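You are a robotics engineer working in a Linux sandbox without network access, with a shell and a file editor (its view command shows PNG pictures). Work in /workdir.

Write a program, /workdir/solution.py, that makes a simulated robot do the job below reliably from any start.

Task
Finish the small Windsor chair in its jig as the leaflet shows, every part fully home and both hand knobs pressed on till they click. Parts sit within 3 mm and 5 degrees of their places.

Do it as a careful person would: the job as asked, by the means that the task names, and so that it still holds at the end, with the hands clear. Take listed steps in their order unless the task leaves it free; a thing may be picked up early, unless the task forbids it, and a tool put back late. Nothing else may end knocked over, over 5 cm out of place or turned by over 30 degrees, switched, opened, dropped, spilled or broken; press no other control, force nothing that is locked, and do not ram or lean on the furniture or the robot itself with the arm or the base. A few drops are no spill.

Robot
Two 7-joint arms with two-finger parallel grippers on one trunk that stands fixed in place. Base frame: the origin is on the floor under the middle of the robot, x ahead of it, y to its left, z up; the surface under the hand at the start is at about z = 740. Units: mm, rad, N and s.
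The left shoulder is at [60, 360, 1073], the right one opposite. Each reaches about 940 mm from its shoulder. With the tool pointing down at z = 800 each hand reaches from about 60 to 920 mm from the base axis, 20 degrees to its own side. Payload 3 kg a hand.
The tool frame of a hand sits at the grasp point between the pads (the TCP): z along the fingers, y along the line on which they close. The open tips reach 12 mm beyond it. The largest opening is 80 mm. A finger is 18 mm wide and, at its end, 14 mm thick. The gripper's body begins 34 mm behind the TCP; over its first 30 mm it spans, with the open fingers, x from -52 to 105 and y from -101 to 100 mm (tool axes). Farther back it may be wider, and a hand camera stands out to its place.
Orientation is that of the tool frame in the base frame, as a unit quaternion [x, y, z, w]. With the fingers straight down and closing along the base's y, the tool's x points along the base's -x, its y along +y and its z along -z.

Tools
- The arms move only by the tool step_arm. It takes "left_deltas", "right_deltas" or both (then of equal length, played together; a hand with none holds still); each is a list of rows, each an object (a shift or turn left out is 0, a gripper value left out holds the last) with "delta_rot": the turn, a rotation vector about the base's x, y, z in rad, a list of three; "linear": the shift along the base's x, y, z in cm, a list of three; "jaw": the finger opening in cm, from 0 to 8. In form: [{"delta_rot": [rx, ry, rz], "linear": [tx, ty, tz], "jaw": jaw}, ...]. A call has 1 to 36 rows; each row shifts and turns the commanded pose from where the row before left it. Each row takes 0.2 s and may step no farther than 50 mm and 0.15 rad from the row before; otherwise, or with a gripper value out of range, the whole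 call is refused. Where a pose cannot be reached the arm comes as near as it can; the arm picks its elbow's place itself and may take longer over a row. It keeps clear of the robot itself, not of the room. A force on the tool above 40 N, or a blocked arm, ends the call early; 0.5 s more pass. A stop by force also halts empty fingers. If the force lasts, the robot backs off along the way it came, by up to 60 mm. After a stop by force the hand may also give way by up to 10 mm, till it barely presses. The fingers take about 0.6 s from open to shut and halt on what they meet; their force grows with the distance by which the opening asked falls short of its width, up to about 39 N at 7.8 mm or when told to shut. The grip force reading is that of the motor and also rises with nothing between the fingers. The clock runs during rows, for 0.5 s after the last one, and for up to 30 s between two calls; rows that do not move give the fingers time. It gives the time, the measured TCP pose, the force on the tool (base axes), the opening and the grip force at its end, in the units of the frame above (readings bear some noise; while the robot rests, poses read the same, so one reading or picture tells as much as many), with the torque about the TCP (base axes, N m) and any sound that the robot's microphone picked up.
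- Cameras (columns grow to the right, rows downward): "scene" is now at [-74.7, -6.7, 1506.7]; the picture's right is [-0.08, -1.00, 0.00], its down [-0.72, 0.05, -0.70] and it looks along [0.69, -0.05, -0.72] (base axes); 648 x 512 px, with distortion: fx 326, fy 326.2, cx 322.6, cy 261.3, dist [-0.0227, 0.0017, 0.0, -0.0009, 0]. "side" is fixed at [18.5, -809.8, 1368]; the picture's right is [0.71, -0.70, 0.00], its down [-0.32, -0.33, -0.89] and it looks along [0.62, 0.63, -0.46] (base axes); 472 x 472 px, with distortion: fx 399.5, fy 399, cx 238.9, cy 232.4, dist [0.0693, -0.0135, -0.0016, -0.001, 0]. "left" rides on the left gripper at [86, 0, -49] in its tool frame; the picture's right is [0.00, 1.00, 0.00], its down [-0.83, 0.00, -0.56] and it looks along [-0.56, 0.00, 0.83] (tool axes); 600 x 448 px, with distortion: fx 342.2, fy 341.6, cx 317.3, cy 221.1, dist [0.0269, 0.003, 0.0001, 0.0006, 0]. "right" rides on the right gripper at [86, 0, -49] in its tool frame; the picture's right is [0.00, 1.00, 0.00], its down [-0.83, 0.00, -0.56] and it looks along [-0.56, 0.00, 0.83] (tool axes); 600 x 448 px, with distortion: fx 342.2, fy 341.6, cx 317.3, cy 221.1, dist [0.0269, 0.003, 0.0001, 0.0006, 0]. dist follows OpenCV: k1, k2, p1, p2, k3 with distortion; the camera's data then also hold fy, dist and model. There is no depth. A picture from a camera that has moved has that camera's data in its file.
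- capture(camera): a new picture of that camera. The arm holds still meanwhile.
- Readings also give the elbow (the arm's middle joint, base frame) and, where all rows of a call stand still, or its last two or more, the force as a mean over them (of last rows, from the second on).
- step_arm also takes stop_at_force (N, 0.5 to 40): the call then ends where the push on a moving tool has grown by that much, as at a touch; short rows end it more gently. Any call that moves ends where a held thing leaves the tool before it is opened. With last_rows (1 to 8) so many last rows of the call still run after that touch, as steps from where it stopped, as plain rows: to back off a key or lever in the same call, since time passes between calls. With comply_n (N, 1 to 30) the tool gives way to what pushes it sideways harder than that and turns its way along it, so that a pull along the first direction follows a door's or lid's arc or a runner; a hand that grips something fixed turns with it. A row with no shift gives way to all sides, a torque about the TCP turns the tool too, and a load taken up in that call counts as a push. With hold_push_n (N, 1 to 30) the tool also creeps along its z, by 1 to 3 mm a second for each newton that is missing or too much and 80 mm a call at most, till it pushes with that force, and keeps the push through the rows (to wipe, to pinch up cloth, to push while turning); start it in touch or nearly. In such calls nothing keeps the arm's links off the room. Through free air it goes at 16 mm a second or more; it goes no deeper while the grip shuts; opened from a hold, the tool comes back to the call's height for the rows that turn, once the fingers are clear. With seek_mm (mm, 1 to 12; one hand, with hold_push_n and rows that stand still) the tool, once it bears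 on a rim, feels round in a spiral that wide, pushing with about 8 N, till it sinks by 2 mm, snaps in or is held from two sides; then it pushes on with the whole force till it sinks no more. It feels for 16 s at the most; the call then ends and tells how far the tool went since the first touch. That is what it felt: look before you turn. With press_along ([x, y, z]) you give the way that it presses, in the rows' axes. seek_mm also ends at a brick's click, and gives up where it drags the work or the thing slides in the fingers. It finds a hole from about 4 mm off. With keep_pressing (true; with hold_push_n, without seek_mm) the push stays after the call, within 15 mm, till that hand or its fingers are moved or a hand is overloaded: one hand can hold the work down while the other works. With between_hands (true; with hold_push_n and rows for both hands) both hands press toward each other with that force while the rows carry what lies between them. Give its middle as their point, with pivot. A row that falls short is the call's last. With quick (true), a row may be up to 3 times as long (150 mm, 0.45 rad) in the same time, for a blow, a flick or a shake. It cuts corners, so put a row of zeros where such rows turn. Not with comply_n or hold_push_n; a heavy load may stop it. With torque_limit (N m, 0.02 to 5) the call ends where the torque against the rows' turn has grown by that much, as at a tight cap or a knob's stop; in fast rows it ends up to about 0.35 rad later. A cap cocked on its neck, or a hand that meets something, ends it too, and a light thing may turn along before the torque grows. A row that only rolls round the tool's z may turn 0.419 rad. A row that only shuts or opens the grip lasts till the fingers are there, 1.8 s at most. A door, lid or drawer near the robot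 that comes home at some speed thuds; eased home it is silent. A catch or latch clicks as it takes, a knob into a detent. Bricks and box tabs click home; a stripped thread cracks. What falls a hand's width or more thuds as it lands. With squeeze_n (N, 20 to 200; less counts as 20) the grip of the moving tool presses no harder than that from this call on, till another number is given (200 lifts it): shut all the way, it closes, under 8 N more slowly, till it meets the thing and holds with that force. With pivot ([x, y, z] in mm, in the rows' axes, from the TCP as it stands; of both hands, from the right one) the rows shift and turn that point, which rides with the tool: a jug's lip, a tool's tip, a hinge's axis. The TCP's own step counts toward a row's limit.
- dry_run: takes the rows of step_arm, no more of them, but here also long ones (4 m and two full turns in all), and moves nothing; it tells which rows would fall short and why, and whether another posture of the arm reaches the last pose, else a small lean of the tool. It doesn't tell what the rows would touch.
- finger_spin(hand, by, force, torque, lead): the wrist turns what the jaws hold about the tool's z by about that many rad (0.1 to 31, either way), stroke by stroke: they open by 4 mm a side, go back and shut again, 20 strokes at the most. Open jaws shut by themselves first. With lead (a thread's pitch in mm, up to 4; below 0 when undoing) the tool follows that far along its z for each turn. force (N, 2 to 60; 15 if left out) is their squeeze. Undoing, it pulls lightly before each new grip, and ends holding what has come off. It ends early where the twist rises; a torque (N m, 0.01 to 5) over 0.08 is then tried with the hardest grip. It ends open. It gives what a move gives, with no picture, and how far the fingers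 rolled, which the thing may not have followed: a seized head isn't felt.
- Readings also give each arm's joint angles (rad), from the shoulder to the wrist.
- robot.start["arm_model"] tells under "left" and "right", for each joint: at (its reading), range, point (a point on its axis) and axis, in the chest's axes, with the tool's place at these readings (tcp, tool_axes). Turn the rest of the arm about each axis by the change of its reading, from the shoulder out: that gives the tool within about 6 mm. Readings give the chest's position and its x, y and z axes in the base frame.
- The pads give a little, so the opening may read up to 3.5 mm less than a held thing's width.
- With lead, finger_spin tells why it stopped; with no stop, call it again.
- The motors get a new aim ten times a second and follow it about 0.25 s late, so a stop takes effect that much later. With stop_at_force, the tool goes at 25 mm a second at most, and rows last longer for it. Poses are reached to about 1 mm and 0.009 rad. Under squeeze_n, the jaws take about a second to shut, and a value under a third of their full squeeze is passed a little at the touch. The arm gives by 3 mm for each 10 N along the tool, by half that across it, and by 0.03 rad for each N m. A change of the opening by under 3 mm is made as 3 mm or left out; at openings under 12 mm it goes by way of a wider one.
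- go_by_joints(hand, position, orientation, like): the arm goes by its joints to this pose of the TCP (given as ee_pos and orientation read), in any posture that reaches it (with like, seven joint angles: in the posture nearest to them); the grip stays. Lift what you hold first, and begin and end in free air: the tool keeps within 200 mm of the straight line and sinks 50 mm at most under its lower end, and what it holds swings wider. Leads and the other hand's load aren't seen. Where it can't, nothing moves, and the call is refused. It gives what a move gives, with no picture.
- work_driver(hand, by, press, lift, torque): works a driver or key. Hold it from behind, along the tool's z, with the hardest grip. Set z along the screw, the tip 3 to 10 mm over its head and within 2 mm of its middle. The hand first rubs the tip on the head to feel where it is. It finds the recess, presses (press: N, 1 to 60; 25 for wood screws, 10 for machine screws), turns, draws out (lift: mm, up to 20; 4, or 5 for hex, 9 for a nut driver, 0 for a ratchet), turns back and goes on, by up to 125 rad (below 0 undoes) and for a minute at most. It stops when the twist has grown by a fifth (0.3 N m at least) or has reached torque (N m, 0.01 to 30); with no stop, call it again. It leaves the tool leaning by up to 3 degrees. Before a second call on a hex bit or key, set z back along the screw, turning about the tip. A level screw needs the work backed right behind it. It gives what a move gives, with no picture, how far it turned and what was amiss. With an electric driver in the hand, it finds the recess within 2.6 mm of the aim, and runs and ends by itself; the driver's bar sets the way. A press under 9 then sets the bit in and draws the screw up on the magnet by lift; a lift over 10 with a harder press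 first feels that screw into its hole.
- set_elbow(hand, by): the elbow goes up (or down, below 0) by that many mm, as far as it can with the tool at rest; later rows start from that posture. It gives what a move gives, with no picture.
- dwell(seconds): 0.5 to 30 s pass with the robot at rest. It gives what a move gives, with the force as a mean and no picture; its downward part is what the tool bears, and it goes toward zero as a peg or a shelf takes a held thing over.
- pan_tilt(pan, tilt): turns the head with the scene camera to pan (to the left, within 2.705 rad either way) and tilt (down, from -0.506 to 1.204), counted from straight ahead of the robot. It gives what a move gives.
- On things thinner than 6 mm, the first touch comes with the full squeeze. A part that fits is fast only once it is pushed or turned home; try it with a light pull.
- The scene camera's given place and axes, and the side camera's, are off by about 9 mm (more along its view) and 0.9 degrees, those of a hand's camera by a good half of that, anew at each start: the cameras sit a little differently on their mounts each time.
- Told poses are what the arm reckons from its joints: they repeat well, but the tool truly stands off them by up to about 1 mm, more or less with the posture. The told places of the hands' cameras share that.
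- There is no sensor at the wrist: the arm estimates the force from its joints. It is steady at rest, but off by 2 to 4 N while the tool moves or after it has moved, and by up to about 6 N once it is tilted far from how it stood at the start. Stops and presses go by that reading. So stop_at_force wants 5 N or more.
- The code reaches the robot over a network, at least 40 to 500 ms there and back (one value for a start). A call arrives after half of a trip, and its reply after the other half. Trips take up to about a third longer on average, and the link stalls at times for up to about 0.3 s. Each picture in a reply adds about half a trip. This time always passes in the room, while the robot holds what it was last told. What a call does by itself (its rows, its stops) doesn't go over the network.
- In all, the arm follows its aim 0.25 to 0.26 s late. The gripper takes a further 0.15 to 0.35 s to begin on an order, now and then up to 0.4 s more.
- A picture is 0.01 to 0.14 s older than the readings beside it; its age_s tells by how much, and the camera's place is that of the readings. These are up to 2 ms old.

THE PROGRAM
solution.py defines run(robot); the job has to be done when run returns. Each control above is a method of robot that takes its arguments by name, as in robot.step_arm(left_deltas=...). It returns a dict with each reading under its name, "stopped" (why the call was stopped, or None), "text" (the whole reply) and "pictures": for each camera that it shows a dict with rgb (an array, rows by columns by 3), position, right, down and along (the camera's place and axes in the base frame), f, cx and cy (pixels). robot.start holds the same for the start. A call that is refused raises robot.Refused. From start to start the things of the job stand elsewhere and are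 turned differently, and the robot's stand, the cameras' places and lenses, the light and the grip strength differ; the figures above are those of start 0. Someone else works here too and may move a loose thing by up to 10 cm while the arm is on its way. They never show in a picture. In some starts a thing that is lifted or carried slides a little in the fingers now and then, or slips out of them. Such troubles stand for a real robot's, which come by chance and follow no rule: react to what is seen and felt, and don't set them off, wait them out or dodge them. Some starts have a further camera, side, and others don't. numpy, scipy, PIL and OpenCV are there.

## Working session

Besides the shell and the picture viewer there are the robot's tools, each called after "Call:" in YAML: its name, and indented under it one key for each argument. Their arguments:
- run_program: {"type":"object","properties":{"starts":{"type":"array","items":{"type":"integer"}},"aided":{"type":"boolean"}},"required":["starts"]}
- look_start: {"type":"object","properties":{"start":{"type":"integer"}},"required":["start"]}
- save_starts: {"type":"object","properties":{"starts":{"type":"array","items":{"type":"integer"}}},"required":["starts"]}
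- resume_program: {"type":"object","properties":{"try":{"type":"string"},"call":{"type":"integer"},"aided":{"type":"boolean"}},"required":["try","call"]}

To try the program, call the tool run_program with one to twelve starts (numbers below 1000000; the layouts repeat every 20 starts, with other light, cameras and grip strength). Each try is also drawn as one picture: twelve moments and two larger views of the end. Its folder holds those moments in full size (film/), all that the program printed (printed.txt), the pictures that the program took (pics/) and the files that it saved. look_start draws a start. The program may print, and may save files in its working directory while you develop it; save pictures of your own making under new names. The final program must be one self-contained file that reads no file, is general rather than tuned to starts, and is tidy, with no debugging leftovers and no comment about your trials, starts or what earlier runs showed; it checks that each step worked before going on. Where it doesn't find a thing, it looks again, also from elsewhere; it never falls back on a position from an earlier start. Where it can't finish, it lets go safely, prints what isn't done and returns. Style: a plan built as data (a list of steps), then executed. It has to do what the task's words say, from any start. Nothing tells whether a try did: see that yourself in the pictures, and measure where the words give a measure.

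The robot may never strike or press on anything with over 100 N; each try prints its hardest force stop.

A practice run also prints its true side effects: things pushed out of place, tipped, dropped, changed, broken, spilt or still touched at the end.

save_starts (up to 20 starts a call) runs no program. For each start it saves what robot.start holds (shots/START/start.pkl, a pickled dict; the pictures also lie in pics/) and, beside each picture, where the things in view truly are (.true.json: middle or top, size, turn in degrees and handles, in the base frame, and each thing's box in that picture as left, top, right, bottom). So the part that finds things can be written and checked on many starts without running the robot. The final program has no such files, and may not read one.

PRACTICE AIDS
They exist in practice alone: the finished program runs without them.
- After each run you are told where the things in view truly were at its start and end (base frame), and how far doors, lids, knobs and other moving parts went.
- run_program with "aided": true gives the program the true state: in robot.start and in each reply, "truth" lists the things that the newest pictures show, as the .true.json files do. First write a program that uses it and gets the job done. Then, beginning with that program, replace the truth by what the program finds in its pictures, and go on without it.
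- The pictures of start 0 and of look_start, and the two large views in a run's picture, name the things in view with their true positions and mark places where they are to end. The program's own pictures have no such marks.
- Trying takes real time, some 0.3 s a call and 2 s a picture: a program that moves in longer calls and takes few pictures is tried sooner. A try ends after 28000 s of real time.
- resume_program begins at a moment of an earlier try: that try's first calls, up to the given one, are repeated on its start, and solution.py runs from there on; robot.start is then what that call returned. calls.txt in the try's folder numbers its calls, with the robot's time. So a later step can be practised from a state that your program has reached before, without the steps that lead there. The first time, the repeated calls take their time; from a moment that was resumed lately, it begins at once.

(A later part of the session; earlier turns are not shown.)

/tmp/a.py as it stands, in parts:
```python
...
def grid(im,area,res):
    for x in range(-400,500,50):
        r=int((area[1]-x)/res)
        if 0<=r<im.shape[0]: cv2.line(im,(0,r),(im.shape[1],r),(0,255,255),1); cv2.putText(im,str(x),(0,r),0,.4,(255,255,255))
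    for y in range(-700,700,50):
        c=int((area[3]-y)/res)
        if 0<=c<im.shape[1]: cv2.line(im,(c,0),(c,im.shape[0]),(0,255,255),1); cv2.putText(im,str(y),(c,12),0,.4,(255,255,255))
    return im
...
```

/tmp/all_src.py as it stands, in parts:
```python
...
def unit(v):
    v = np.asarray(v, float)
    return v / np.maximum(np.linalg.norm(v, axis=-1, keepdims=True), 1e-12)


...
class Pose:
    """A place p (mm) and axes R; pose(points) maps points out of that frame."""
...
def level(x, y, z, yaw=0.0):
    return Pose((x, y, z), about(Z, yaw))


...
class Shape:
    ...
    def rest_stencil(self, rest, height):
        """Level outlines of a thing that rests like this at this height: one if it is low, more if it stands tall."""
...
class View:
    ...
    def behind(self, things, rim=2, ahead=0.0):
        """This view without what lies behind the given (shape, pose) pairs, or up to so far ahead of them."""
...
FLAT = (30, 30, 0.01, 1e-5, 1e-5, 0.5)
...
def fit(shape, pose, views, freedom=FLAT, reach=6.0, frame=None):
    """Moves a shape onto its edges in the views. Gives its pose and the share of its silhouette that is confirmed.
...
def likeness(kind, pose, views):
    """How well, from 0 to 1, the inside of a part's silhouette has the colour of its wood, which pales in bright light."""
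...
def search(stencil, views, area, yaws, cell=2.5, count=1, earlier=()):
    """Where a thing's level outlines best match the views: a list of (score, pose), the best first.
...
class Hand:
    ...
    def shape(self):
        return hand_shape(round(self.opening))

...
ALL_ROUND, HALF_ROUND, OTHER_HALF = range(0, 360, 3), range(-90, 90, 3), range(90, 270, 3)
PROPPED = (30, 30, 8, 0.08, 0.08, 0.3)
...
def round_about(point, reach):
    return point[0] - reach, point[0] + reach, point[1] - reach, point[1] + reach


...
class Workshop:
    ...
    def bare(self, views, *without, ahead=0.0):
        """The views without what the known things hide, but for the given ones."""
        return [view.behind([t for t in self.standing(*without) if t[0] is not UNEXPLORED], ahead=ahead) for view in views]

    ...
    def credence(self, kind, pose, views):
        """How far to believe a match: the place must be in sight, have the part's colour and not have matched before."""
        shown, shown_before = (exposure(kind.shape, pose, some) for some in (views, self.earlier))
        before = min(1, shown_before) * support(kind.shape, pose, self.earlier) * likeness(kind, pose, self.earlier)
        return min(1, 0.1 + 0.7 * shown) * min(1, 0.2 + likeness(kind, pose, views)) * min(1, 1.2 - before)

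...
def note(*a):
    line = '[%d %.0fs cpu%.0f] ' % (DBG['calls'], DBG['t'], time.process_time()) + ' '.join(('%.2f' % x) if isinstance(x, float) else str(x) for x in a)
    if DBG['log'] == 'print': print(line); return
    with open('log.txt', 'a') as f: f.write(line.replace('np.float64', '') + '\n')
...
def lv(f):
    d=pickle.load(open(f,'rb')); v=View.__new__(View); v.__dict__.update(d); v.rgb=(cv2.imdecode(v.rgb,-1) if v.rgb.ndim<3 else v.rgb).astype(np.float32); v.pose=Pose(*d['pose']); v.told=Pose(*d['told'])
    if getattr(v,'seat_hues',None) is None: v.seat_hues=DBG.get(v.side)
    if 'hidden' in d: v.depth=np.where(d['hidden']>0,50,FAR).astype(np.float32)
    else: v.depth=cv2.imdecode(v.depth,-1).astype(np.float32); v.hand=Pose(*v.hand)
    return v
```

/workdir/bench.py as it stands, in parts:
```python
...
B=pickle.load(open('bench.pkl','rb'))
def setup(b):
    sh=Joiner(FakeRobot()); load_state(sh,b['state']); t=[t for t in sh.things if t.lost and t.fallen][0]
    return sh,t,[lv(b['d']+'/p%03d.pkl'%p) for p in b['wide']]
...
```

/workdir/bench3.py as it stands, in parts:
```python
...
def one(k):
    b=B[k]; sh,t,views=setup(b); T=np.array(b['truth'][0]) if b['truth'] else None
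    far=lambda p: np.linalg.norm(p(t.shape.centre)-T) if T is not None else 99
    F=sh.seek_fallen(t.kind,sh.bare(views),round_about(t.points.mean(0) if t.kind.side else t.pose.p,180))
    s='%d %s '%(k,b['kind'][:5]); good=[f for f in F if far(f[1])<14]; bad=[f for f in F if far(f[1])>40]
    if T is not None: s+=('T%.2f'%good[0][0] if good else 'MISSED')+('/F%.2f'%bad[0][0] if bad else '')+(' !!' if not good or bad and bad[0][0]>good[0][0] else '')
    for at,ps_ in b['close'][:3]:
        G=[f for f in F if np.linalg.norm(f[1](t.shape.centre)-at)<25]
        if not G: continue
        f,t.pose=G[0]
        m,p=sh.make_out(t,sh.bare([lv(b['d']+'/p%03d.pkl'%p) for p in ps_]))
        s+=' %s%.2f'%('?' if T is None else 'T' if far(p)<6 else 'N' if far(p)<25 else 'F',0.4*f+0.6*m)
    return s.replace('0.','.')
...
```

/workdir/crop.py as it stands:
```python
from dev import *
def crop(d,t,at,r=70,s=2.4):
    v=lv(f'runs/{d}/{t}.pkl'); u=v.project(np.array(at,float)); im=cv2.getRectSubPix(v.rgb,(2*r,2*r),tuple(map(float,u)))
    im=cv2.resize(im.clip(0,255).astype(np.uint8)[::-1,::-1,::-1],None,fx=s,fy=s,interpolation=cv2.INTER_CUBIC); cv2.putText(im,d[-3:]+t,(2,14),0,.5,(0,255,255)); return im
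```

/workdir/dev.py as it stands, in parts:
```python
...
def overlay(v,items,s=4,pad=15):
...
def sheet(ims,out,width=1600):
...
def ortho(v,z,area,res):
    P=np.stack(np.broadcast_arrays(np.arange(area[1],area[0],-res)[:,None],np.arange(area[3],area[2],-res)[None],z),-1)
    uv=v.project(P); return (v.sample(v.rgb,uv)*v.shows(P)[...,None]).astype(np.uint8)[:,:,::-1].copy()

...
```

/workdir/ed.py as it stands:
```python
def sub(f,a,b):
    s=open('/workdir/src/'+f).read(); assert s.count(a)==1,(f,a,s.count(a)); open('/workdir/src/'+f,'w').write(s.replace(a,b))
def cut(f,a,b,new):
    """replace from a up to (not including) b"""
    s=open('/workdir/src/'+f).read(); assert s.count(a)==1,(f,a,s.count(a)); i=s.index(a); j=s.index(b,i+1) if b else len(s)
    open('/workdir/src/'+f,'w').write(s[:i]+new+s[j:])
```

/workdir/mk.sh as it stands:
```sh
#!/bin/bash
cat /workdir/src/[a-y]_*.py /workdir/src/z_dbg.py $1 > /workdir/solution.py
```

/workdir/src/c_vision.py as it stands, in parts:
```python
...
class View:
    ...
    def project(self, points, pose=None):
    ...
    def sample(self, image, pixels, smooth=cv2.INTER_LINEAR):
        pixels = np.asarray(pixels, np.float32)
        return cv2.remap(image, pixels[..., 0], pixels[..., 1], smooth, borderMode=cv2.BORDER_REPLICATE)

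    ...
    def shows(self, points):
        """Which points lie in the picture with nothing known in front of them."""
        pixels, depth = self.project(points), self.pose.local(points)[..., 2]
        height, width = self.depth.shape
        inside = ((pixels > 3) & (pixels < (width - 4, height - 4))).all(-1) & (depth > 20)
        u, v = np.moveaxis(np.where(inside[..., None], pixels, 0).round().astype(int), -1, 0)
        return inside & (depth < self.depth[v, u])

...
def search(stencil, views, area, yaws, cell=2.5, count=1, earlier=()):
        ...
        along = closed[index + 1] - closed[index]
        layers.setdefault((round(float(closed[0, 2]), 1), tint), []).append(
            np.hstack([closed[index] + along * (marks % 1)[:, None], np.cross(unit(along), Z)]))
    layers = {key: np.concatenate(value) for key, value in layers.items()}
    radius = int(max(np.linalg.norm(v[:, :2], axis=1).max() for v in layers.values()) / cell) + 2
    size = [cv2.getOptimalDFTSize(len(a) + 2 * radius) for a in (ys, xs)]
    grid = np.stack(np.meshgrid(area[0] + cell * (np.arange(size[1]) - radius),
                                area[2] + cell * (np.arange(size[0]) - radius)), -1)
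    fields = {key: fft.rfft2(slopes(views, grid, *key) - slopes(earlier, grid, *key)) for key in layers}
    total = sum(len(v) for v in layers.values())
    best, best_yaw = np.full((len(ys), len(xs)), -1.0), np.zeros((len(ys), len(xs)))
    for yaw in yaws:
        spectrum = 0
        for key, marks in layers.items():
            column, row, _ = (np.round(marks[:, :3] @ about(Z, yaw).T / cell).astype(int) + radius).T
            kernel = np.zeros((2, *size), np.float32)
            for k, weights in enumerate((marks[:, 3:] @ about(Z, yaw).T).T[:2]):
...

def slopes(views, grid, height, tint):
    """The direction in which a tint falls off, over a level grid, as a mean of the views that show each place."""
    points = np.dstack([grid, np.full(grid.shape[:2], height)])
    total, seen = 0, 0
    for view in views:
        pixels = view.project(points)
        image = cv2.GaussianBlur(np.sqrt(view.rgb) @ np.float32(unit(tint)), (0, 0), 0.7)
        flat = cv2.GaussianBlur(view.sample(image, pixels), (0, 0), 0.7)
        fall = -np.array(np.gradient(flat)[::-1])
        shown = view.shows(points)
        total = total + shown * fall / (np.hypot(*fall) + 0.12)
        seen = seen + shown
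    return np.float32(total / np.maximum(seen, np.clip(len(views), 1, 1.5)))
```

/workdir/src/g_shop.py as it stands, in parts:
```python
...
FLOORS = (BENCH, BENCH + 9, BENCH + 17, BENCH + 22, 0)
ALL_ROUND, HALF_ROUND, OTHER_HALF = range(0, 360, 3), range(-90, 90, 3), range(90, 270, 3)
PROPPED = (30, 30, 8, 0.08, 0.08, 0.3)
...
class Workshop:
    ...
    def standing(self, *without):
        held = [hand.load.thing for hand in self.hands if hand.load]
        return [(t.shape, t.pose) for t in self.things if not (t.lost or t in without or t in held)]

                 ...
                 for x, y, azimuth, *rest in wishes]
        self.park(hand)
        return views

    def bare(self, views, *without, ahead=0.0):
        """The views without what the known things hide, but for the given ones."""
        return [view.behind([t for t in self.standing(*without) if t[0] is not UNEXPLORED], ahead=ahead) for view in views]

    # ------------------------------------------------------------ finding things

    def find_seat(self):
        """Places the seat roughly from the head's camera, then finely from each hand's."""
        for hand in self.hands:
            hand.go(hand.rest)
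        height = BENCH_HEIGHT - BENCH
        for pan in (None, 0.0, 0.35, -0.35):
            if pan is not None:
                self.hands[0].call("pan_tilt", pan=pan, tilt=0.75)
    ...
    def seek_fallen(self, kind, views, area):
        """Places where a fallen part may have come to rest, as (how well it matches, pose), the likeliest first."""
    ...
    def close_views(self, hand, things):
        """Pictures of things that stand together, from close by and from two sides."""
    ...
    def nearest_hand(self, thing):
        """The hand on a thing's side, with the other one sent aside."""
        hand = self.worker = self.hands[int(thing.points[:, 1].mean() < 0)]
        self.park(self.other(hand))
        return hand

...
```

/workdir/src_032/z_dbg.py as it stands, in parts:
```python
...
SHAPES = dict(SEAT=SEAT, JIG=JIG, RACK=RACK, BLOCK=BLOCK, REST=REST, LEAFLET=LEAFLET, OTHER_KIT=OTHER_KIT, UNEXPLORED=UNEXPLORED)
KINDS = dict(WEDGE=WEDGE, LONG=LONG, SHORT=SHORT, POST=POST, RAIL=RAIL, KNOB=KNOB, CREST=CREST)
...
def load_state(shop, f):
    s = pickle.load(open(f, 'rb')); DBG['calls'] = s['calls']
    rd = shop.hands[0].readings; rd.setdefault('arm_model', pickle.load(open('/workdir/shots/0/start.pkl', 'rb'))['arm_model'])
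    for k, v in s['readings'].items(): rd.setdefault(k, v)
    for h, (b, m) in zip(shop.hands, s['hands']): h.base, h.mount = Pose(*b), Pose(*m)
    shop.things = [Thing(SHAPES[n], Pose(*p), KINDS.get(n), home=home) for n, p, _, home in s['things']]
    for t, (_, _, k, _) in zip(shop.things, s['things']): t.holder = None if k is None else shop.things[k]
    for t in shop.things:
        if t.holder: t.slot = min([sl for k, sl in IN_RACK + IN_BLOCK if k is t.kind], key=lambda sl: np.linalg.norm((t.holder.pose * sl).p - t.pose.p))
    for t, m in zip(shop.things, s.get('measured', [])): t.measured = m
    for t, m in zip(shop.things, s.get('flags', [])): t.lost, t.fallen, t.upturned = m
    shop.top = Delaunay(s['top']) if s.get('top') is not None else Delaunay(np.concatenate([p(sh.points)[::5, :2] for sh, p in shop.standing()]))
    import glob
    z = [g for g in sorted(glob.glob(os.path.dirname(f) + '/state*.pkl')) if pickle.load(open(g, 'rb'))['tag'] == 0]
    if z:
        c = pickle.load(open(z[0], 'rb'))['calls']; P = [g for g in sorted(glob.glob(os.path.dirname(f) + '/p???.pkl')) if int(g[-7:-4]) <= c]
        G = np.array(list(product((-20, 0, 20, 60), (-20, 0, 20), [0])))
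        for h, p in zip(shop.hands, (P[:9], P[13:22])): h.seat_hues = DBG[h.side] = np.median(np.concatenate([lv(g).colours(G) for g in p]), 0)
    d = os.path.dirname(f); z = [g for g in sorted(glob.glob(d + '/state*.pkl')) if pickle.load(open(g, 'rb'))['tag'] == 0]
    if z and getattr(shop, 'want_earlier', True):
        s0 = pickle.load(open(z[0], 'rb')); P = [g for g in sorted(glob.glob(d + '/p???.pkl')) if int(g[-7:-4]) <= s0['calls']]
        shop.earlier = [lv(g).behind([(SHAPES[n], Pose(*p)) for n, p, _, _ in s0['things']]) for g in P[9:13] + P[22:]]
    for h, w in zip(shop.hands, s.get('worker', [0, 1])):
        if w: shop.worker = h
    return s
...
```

```bash
cd /workdir && cat > t.py <<'E'
from crop import *
from bench import B,setup
import dev
dev.note.__globals__['note']=lambda *a:None
b=B[133]; sh,t,views=setup(b); k=t.kind; at,ps_=b['close'][0]; T=np.array(b['truth'][0])
V=sh.bare([lv(b['d']+'/p%03d.pkl'%p) for p in ps_]); W=sh.bare(views)
ims=[ortho(v,1.7,(-40,60,-35,65),0.4) for v in W+V]
for vs in (W,V):
  for sp in k.guises:
    print([('%.2f'%s,p.p[:2].round().tolist(),round(p.yaw)) for y in (HALF_ROUND,OTHER_HALF) for s,p in search(sp.rest_stencil(k.rests[0],0),vs,round_about(T,40),y,count=2,earlier=sh.earlier)])
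  for yaw in (-2,178):
    g=level(T[0],T[1],0,yaw)*k.rests[0]
    for fr in (FLAT,PROPPED):
        p,s=fit(k.guises[1],g,vs,fr); print(yaw,'%.2f'%s,p(k.shape.centre).round(1),'cred %.2f like %.2f'%(sh.credence(k,p,vs),likeness(k,p,vs)),'min z %.1f'%p(k.shape.points)[:,2].min())
ims+=[overlay(v,[(k.shape,level(T[0],T[1],0,-2)*k.rests[0])],3) for v in V]
print(k.shape.rest_stencil(k.rests[0],0))
sheet(ims,'v/a.png',1500)
E
python t.py
```

```text
[('0.46', [19.0, 20.0], -90), ('0.23', [22.0, 35.0], 81), ('0.46', [19.0, 20.0], 90), ('0.23', [22.0, 35.0], -99)]
[('0.76', [22.0, 18.0], -87), ('0.59', [7.0, 18.0], 39), ('0.77', [22.0, 18.0], 93), ('0.58', [7.0, 15.0], -177)]
-2 1.00 [11.7 14.9  1.7] cred 1.00 like 1.00 min z -0.0
-2 1.00 [12.  14.7  0.8] cred 1.00 like 1.00 min z -1.1
178 0.77 [12.5 14.8  1.7] cred 1.00 like 1.00 min z 0.0
178 0.69 [12.2 14.9  2.2] cred 1.00 like 1.00 min z -0.1
[('0.48', [14.0, 25.0], -9), ('0.34', [24.0, 13.0], -72), ('0.48', [14.0, 25.0], 171), ('0.34', [24.0, 13.0], 111)]
[('0.78', [22.0, 18.0], -87), ('0.59', [9.0, 28.0], 0), ('0.78', [22.0, 18.0], 93), ('0.59', [9.0, 28.0], -177)]
-2 1.00 [12.1 15.2  1.7] cred 1.00 like 1.00 min z -0.0
-2 1.00 [12.2 15.   1.4] cred 1.00 like 1.00 min z -0.6
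178 0.61 [12.8 14.9  1.7] cred 1.00 like 1.00 min z -0.0
178 0.88 [12.2 15.4  2. ] cred 1.00 like 1.00 min z -2.3
[(array([[-14.48,   0.  ,   0.87],
       [-14.43,  -7.  ,   0.87],
       [ 14.62,  -7.  ,   0.87],
       [ 14.48,   0.  ,   0.87],
       [ 14.48,   0.  ,   0.87],
       [ 14.62,   7.  ,   0.87],
       [-14.43,   7.  ,   0.87],
       [-14.48,   0.  ,   0.87]]), (-1, -0.5, 0))]
```

View /workdir/v/a.png

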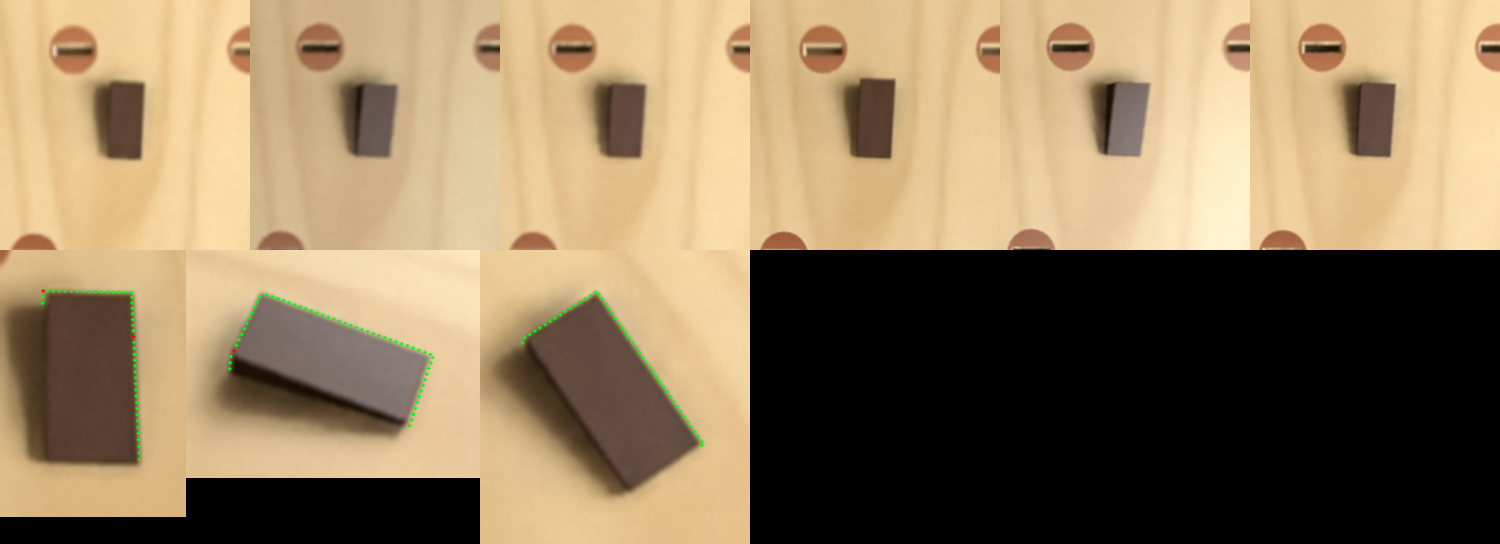

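```bash
cd /workdir && cat > t2.py <<'E'
from ed import *
sub('c_vision.py','fft.rfft2(slopes(views, grid, *key) - slopes(earlier, grid, *key))','fft.rfft2(new_slopes(views, earlier, grid, *key))')
cut('c_vision.py','def slopes(',None,'''def slopes(views, grid, height, tint):
    """The direction in which a tint falls off over a level grid, and its full slope, as means of the views that show each place."""
    points = np.dstack([grid, np.full(grid.shape[:2], height)])
    total, seen = np.zeros((2, 2, *grid.shape[:2])), 0
    for view in views:
        pixels = view.project(points)
        image = cv2.GaussianBlur(np.sqrt(view.rgb) @ np.float32(unit(tint)), (0, 0), 0.7)
        flat = cv2.GaussianBlur(view.sample(image, pixels), (0, 0), 0.7)
        fall = -np.array(np.gradient(flat)[::-1])
        shown = view.shows(points)
        total += shown * np.array([fall / (np.hypot(*fall) + 0.12), fall])
        seen = seen + shown
    return np.float32(total / np.maximum(seen, np.clip(len(views), 1, 1.5)))


def new_slopes(views, earlier, *where):
    """The direction in which a tint falls off, faded out where the earlier views show much the same slope."""
    (direction, now), (_, before) = slopes(views, *where), slopes(earlier, *where)
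    return direction * np.clip(1 - 1.5 * (now * before).sum(0) / ((now ** 2).sum(0) + 1e-3), 0, 1)
''')
sub('g_shop.py','''    def bare(self, views, *without, ahead=0.0):''','''    def bare(self, views, *without, ahead=-4.0):''')
sub('g_shop.py','''        """The views without what the known things hide, but for the given ones."""''','''        """The views without what lies well behind the known things, but for the given ones."""''')
E
grep -n "bare(" src/*.py | grep -v "ahead=30"
```

```text
src/g_shop.py:154:    def bare(self, views, *without, ahead=0.0):
src/g_shop.py:277:                self.earlier = self.bare(views)
src/g_shop.py:296:            clear = self.bare(views, thing)
src/g_shop.py:333:        match, thing.pose = self.seek_part(thing.kind, self.bare(views), area)[0]
src/g_shop.py:348:                  for match, pose in self.seek_fallen(thing.kind, self.bare(views), area)
src/g_shop.py:357:            close = self.bare(self.close_views(self.nearest_hand(thing), [thing]))
src/g_shop.py:370:        views = self.bare(self.close_views(self.nearest_hand(holder), guesses))
src/h_job.py:122:        seen, share = fit(thing.shape, thing.pose, self.bare([view], thing), (3, 3, 1, 0.003, 0.003, 0.01), 8)
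src/h_job.py:212:        views = self.bare(views, thing)
```

```bash
cd /workdir && sed -i '/def bare/d; /The views without what lies well/d' t2.py && cat >> t2.py <<'E'
sub('g_shop.py','self.earlier = self.bare(views)','self.earlier = self.bare(views, ahead=-SKIN)')
sub('g_shop.py','clear = self.bare(views, thing)','clear = self.bare(views, thing, ahead=-SKIN * thing.fallen)')
sub('g_shop.py','self.seek_fallen(thing.kind, self.bare(views), area)','self.seek_fallen(thing.kind, self.bare(views, ahead=-SKIN), area)')
sub('g_shop.py','close = self.bare(self.close_views(self.nearest_hand(thing), [thing]))','close = self.bare(self.close_views(self.nearest_hand(thing), [thing]), ahead=-SKIN)')
sub('g_shop.py','ALL_ROUND, HALF_ROUND','''SKIN = 4.0      # so deep under a floor the outline of a fallen part still counts as in sight
ALL_ROUND, HALF_ROUND''')
sub('z_dbg.py',"for n, p, _, _ in s0['things']]) for g","for n, p, _, _ in s0['things']], ahead=-SKIN) for g")
E
python t2.py && sed -i 's/sh.bare(views)/sh.bare(views,ahead=-SKIN)/; s/for p in ps_\]))/for p in ps_],ahead=-SKIN))/' bench3.py && cp /tmp/b3.txt /tmp/b3_old.txt && (OMP_NUM_THREADS=1 python bench3.py > /tmp/b3.txt 2>&1 &); sleep 578
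```

```text
(no output)
```

```bash
sleep 420; cat /tmp/b3.txt
```

```text
0 long  T.68/F.53 T.64; 2 hand   ?.36 ?.32; 4 wedge T.82/F.19 T.87; 5 arm p T.77/F.24 T.82; 7 hand   ?.84; 8 hand   ?.37 ?.36 ?.55; 11 wedge T.95/F.44 T.95; 12 long  T.89/F.53 T.92; 13 short T.89/F.55 F.30 T.93; 15 hand   ?.71 ?.34 ?.38; 16 crest T.91/F.61 T.93; 18 wedge T.84/F.38 T.85; 19 short T.86/F.39; 20 arm p T.90/F.23 T.92; 22 hand   ?.36 ?.31 ?.70; 24 long  T.95/F.53 N.93; 27 wedge  ?.85; 28 short T.62/F.37; 30 hand   ?.83 ?.20 ?.40; 31 long  T.70/F.41 T.66; 32 short T.93/F.37 F.19 T.92; 33 arm p T.80/F.23 T.83; 35 wedge MISSED/F.33 !! F.32; 36 wedge T.80/F.32 T.79; 37 short T.94/F.43 T.91; 38 arm p T.66/F.22 F.40; 40 wedge T.81/F.41 T.83 F.23 F.29; 42 hand   ?.86; 44 long  T.81/F.31; 46 hand  T.67/F.40 T.75; 48 wedge  ?.85; 49 wedge  ?.91; 51 wedge  ?.85; 52 long   ?.69; 53 wedge T.75/F.23 T.81; 54 long  T.85/F.57 T.89; 55 short T.84/F.73 F.20 T.82; 56 arm p T.75/F.36 T.88 F.13; 58 hand   ?.87; 59 hand   ?.21 ?.40 ?.29; 60 crest T.49/F.39 T.61; 61 wedge T.72/F.45 T.82; 62 long  T.94/F.54 T.95; 63 short T.86/F.33 F.25 T.88; 64 arm r T.61/F.26 T.58; 65 hand   ?.86; 66 hand   ?.85; 68 wedge T.81/F.28 T.84; 69 arm p T.75/F.23 F.36 F.09; 71 hand   ?.85; 72 hand   ?.80; 73 hand   ?.86 ?.70 ?.28; 74 hand   ?.79; 75 hand   ?.31 ?.25 ?.31; 76 crest T.72/F.50 T.82; 78 wedge T.88/F.42 T.94; 79 wedge  ?.81 ?.39 ?.40; 80 short T.91/F.64 T.85; 82 hand   ?.81; 84 long  T.75/F.45; 85 arm p T.86/F.18 T.90; 87 hand   ?.78 ?.32; 88 crest T.91/F.56 T.92; 89 arm p T.71/F.12 F.61 T.52; 91 hand   ?.90 ?.31; 92 hand   ?.31 ?.26; 95 arm p T.78/F.38 T.89; 96 arm r T.32 N.44; 97 hand   ?.94; 99 wedge MISSED/F.47 !! F.45; 100 long  T.84/F.23 T.92; 101 long  T.69/F.52 N.63 T.61; 102 arm p T.59/F.24 T.67 T.66; 104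 hand   ?.82 ?.36; 106 wedge MISSED/F.45 !! F.58 F.38; 108 hand   ?.83; 110 long  MISSED/F.59 !! F.45 F.44; 111 arm p T.78 T.85; 112 arm r T.75/F.36 T.83; 113 hand   ?.62; 115 long  T.83/F.56 T.90; 116 short T.80/F.39 T.89; 117 short T.66/F.53 T.65 T.66 F.37; 119 long  T.91/F.32 T.93; 120 short T.94/F.42 T.95; 121 short T.87/F.09 T.91; 122 arm p T.67/F.09 T.73; 124 hand   ?.67; 126 wedge T.82/F.47 T.83; 127 short T.87/F.44 T.90; 128 arm p T.66/F.39 T.70 T.65; 130 hand   ?.86; 132 wedge T.91/F.38 T.92 T.93 T.95; 133 wedge T.88/F.39 T.92 T.90 T.90; 134 long  T.79/F.47 T.81; 135 short T.81/F.38 T.90; 136 arm r T.37/F.33 N.45; 138 wedge T.86/F.37 T.88; 139 arm p MISSED/F.55 !! F.34 T.62; 140 arm p T.71/F.38 T.79; 142 hand   ?.76; 144 crest MISSED/F.03 !!; 145 wedge  ?.44 ?.79; 146 long  MISSED/F.41 !! F.31 F.30; 147 short T.92/F.46 T.94; 148 arm p T.88/F.39 T.94; 150 hand   ?.87; 
```

```bash
cd /workdir && cat > t2.py <<'E'
from ed import *
sub('g_shop.py','self.earlier = self.bare(views, ahead=-SKIN)','self.earlier = self.sunken(views)')
sub('g_shop.py','clear = self.bare(views, thing, ahead=-SKIN * thing.fallen)','clear = (self.sunken if thing.fallen else self.bare)(views, thing)')
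sub('g_shop.py','self.bare(views, ahead=-SKIN), area)','self.sunken(views), area)')
sub('g_shop.py','close = self.bare(self.close_views(self.nearest_hand(thing), [thing]), ahead=-SKIN)','close = self.sunken(self.close_views(self.nearest_hand(thing), [thing]))')
sub('g_shop.py','''SKIN = 4.0      # so deep under a floor the outline of a fallen part still counts as in sight
''','')
sub('g_shop.py','''    # ------------------------------------------------------------ finding things
''','''    def sunken(self, views, *without):
        """Likewise for a fallen part, whose outline still counts where it seems to dip a little into what it lies on."""
        parts = self.standing(*without, *(thing for thing in self.things if not thing.kind))
        return [view.behind(parts) for view in self.bare(views, *without, ahead=-4)]

    # ------------------------------------------------------------ finding things
''')
sub('z_dbg.py',"for n, p, _, _ in s0['things']], ahead=-SKIN) for g","for n, p, _, _ in s0['things']], ahead=-4).behind([(SHAPES[n], Pose(*p)) for n, p, _, _ in s0['things'] if n in KINDS]) for g")
E
python t2.py && sed -i 's/sh.bare(views,ahead=-SKIN)/sh.sunken(views)/; s/sh.bare(\[lv/sh.sunken([lv/; s/,ahead=-SKIN//' bench3.py && OMP_NUM_THREADS=1 timeout 570 python bench3.py 60 64 96 136 76 46 113 89 110 139 117 133 40 79 145 106 0 101 55 80 99 128 142 144 112 15 22 38 56 124 108
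```

```text
60 crest T.85/F.53 T.88; 64 arm r T.88/F.26 T.86; 96 arm r T.65 T.81; 136 arm r T.79/F.33 T.85; 76 crest T.86/F.50 T.91; 46 hand  T.86/F.40 T.85; 113 hand   ?.91; 89 arm p T.71/F.11 F.15 T.52; 110 long  MISSED/F.59 !! F.45 F.44; 139 arm p MISSED/F.42 !! F.34 T.62; 117 short T.66/F.48 T.65 T.66 F.47; 133 wedge T.88/F.39 T.92 T.90 T.90; 40 wedge T.81/F.41 T.83 F.23 F.29; 79 wedge  ?.81 ?.40 ?.40; 145 wedge  ?.44 ?.79; 106 wedge MISSED/F.45 !! F.58 F.38; 0 long  T.68/F.53 T.64; 101 long  T.69/F.52 N.63 T.61; 55 short T.84/F.73 F.20 T.82; 80 short T.91/F.64 T.85; 99 wedge MISSED/F.47 !! F.37; 128 arm p T.67/F.39 T.70 F.42; 142 hand   ?.88; 144 crest MISSED/F.03 !!; 112 arm r T.76/F.36 T.83; 15 hand   ?.71 ?.34 ?.36; 22 hand   ?.36 ?.28 ?.70; 38 arm p T.74/F.22 F.40; 56 arm p T.75/F.36 T.88 F.13; 124 hand   ?.67; 108 hand   ?.83; 
```

```bash
cd /workdir && ./mk.sh x8.py
```

```text
(no output)
```

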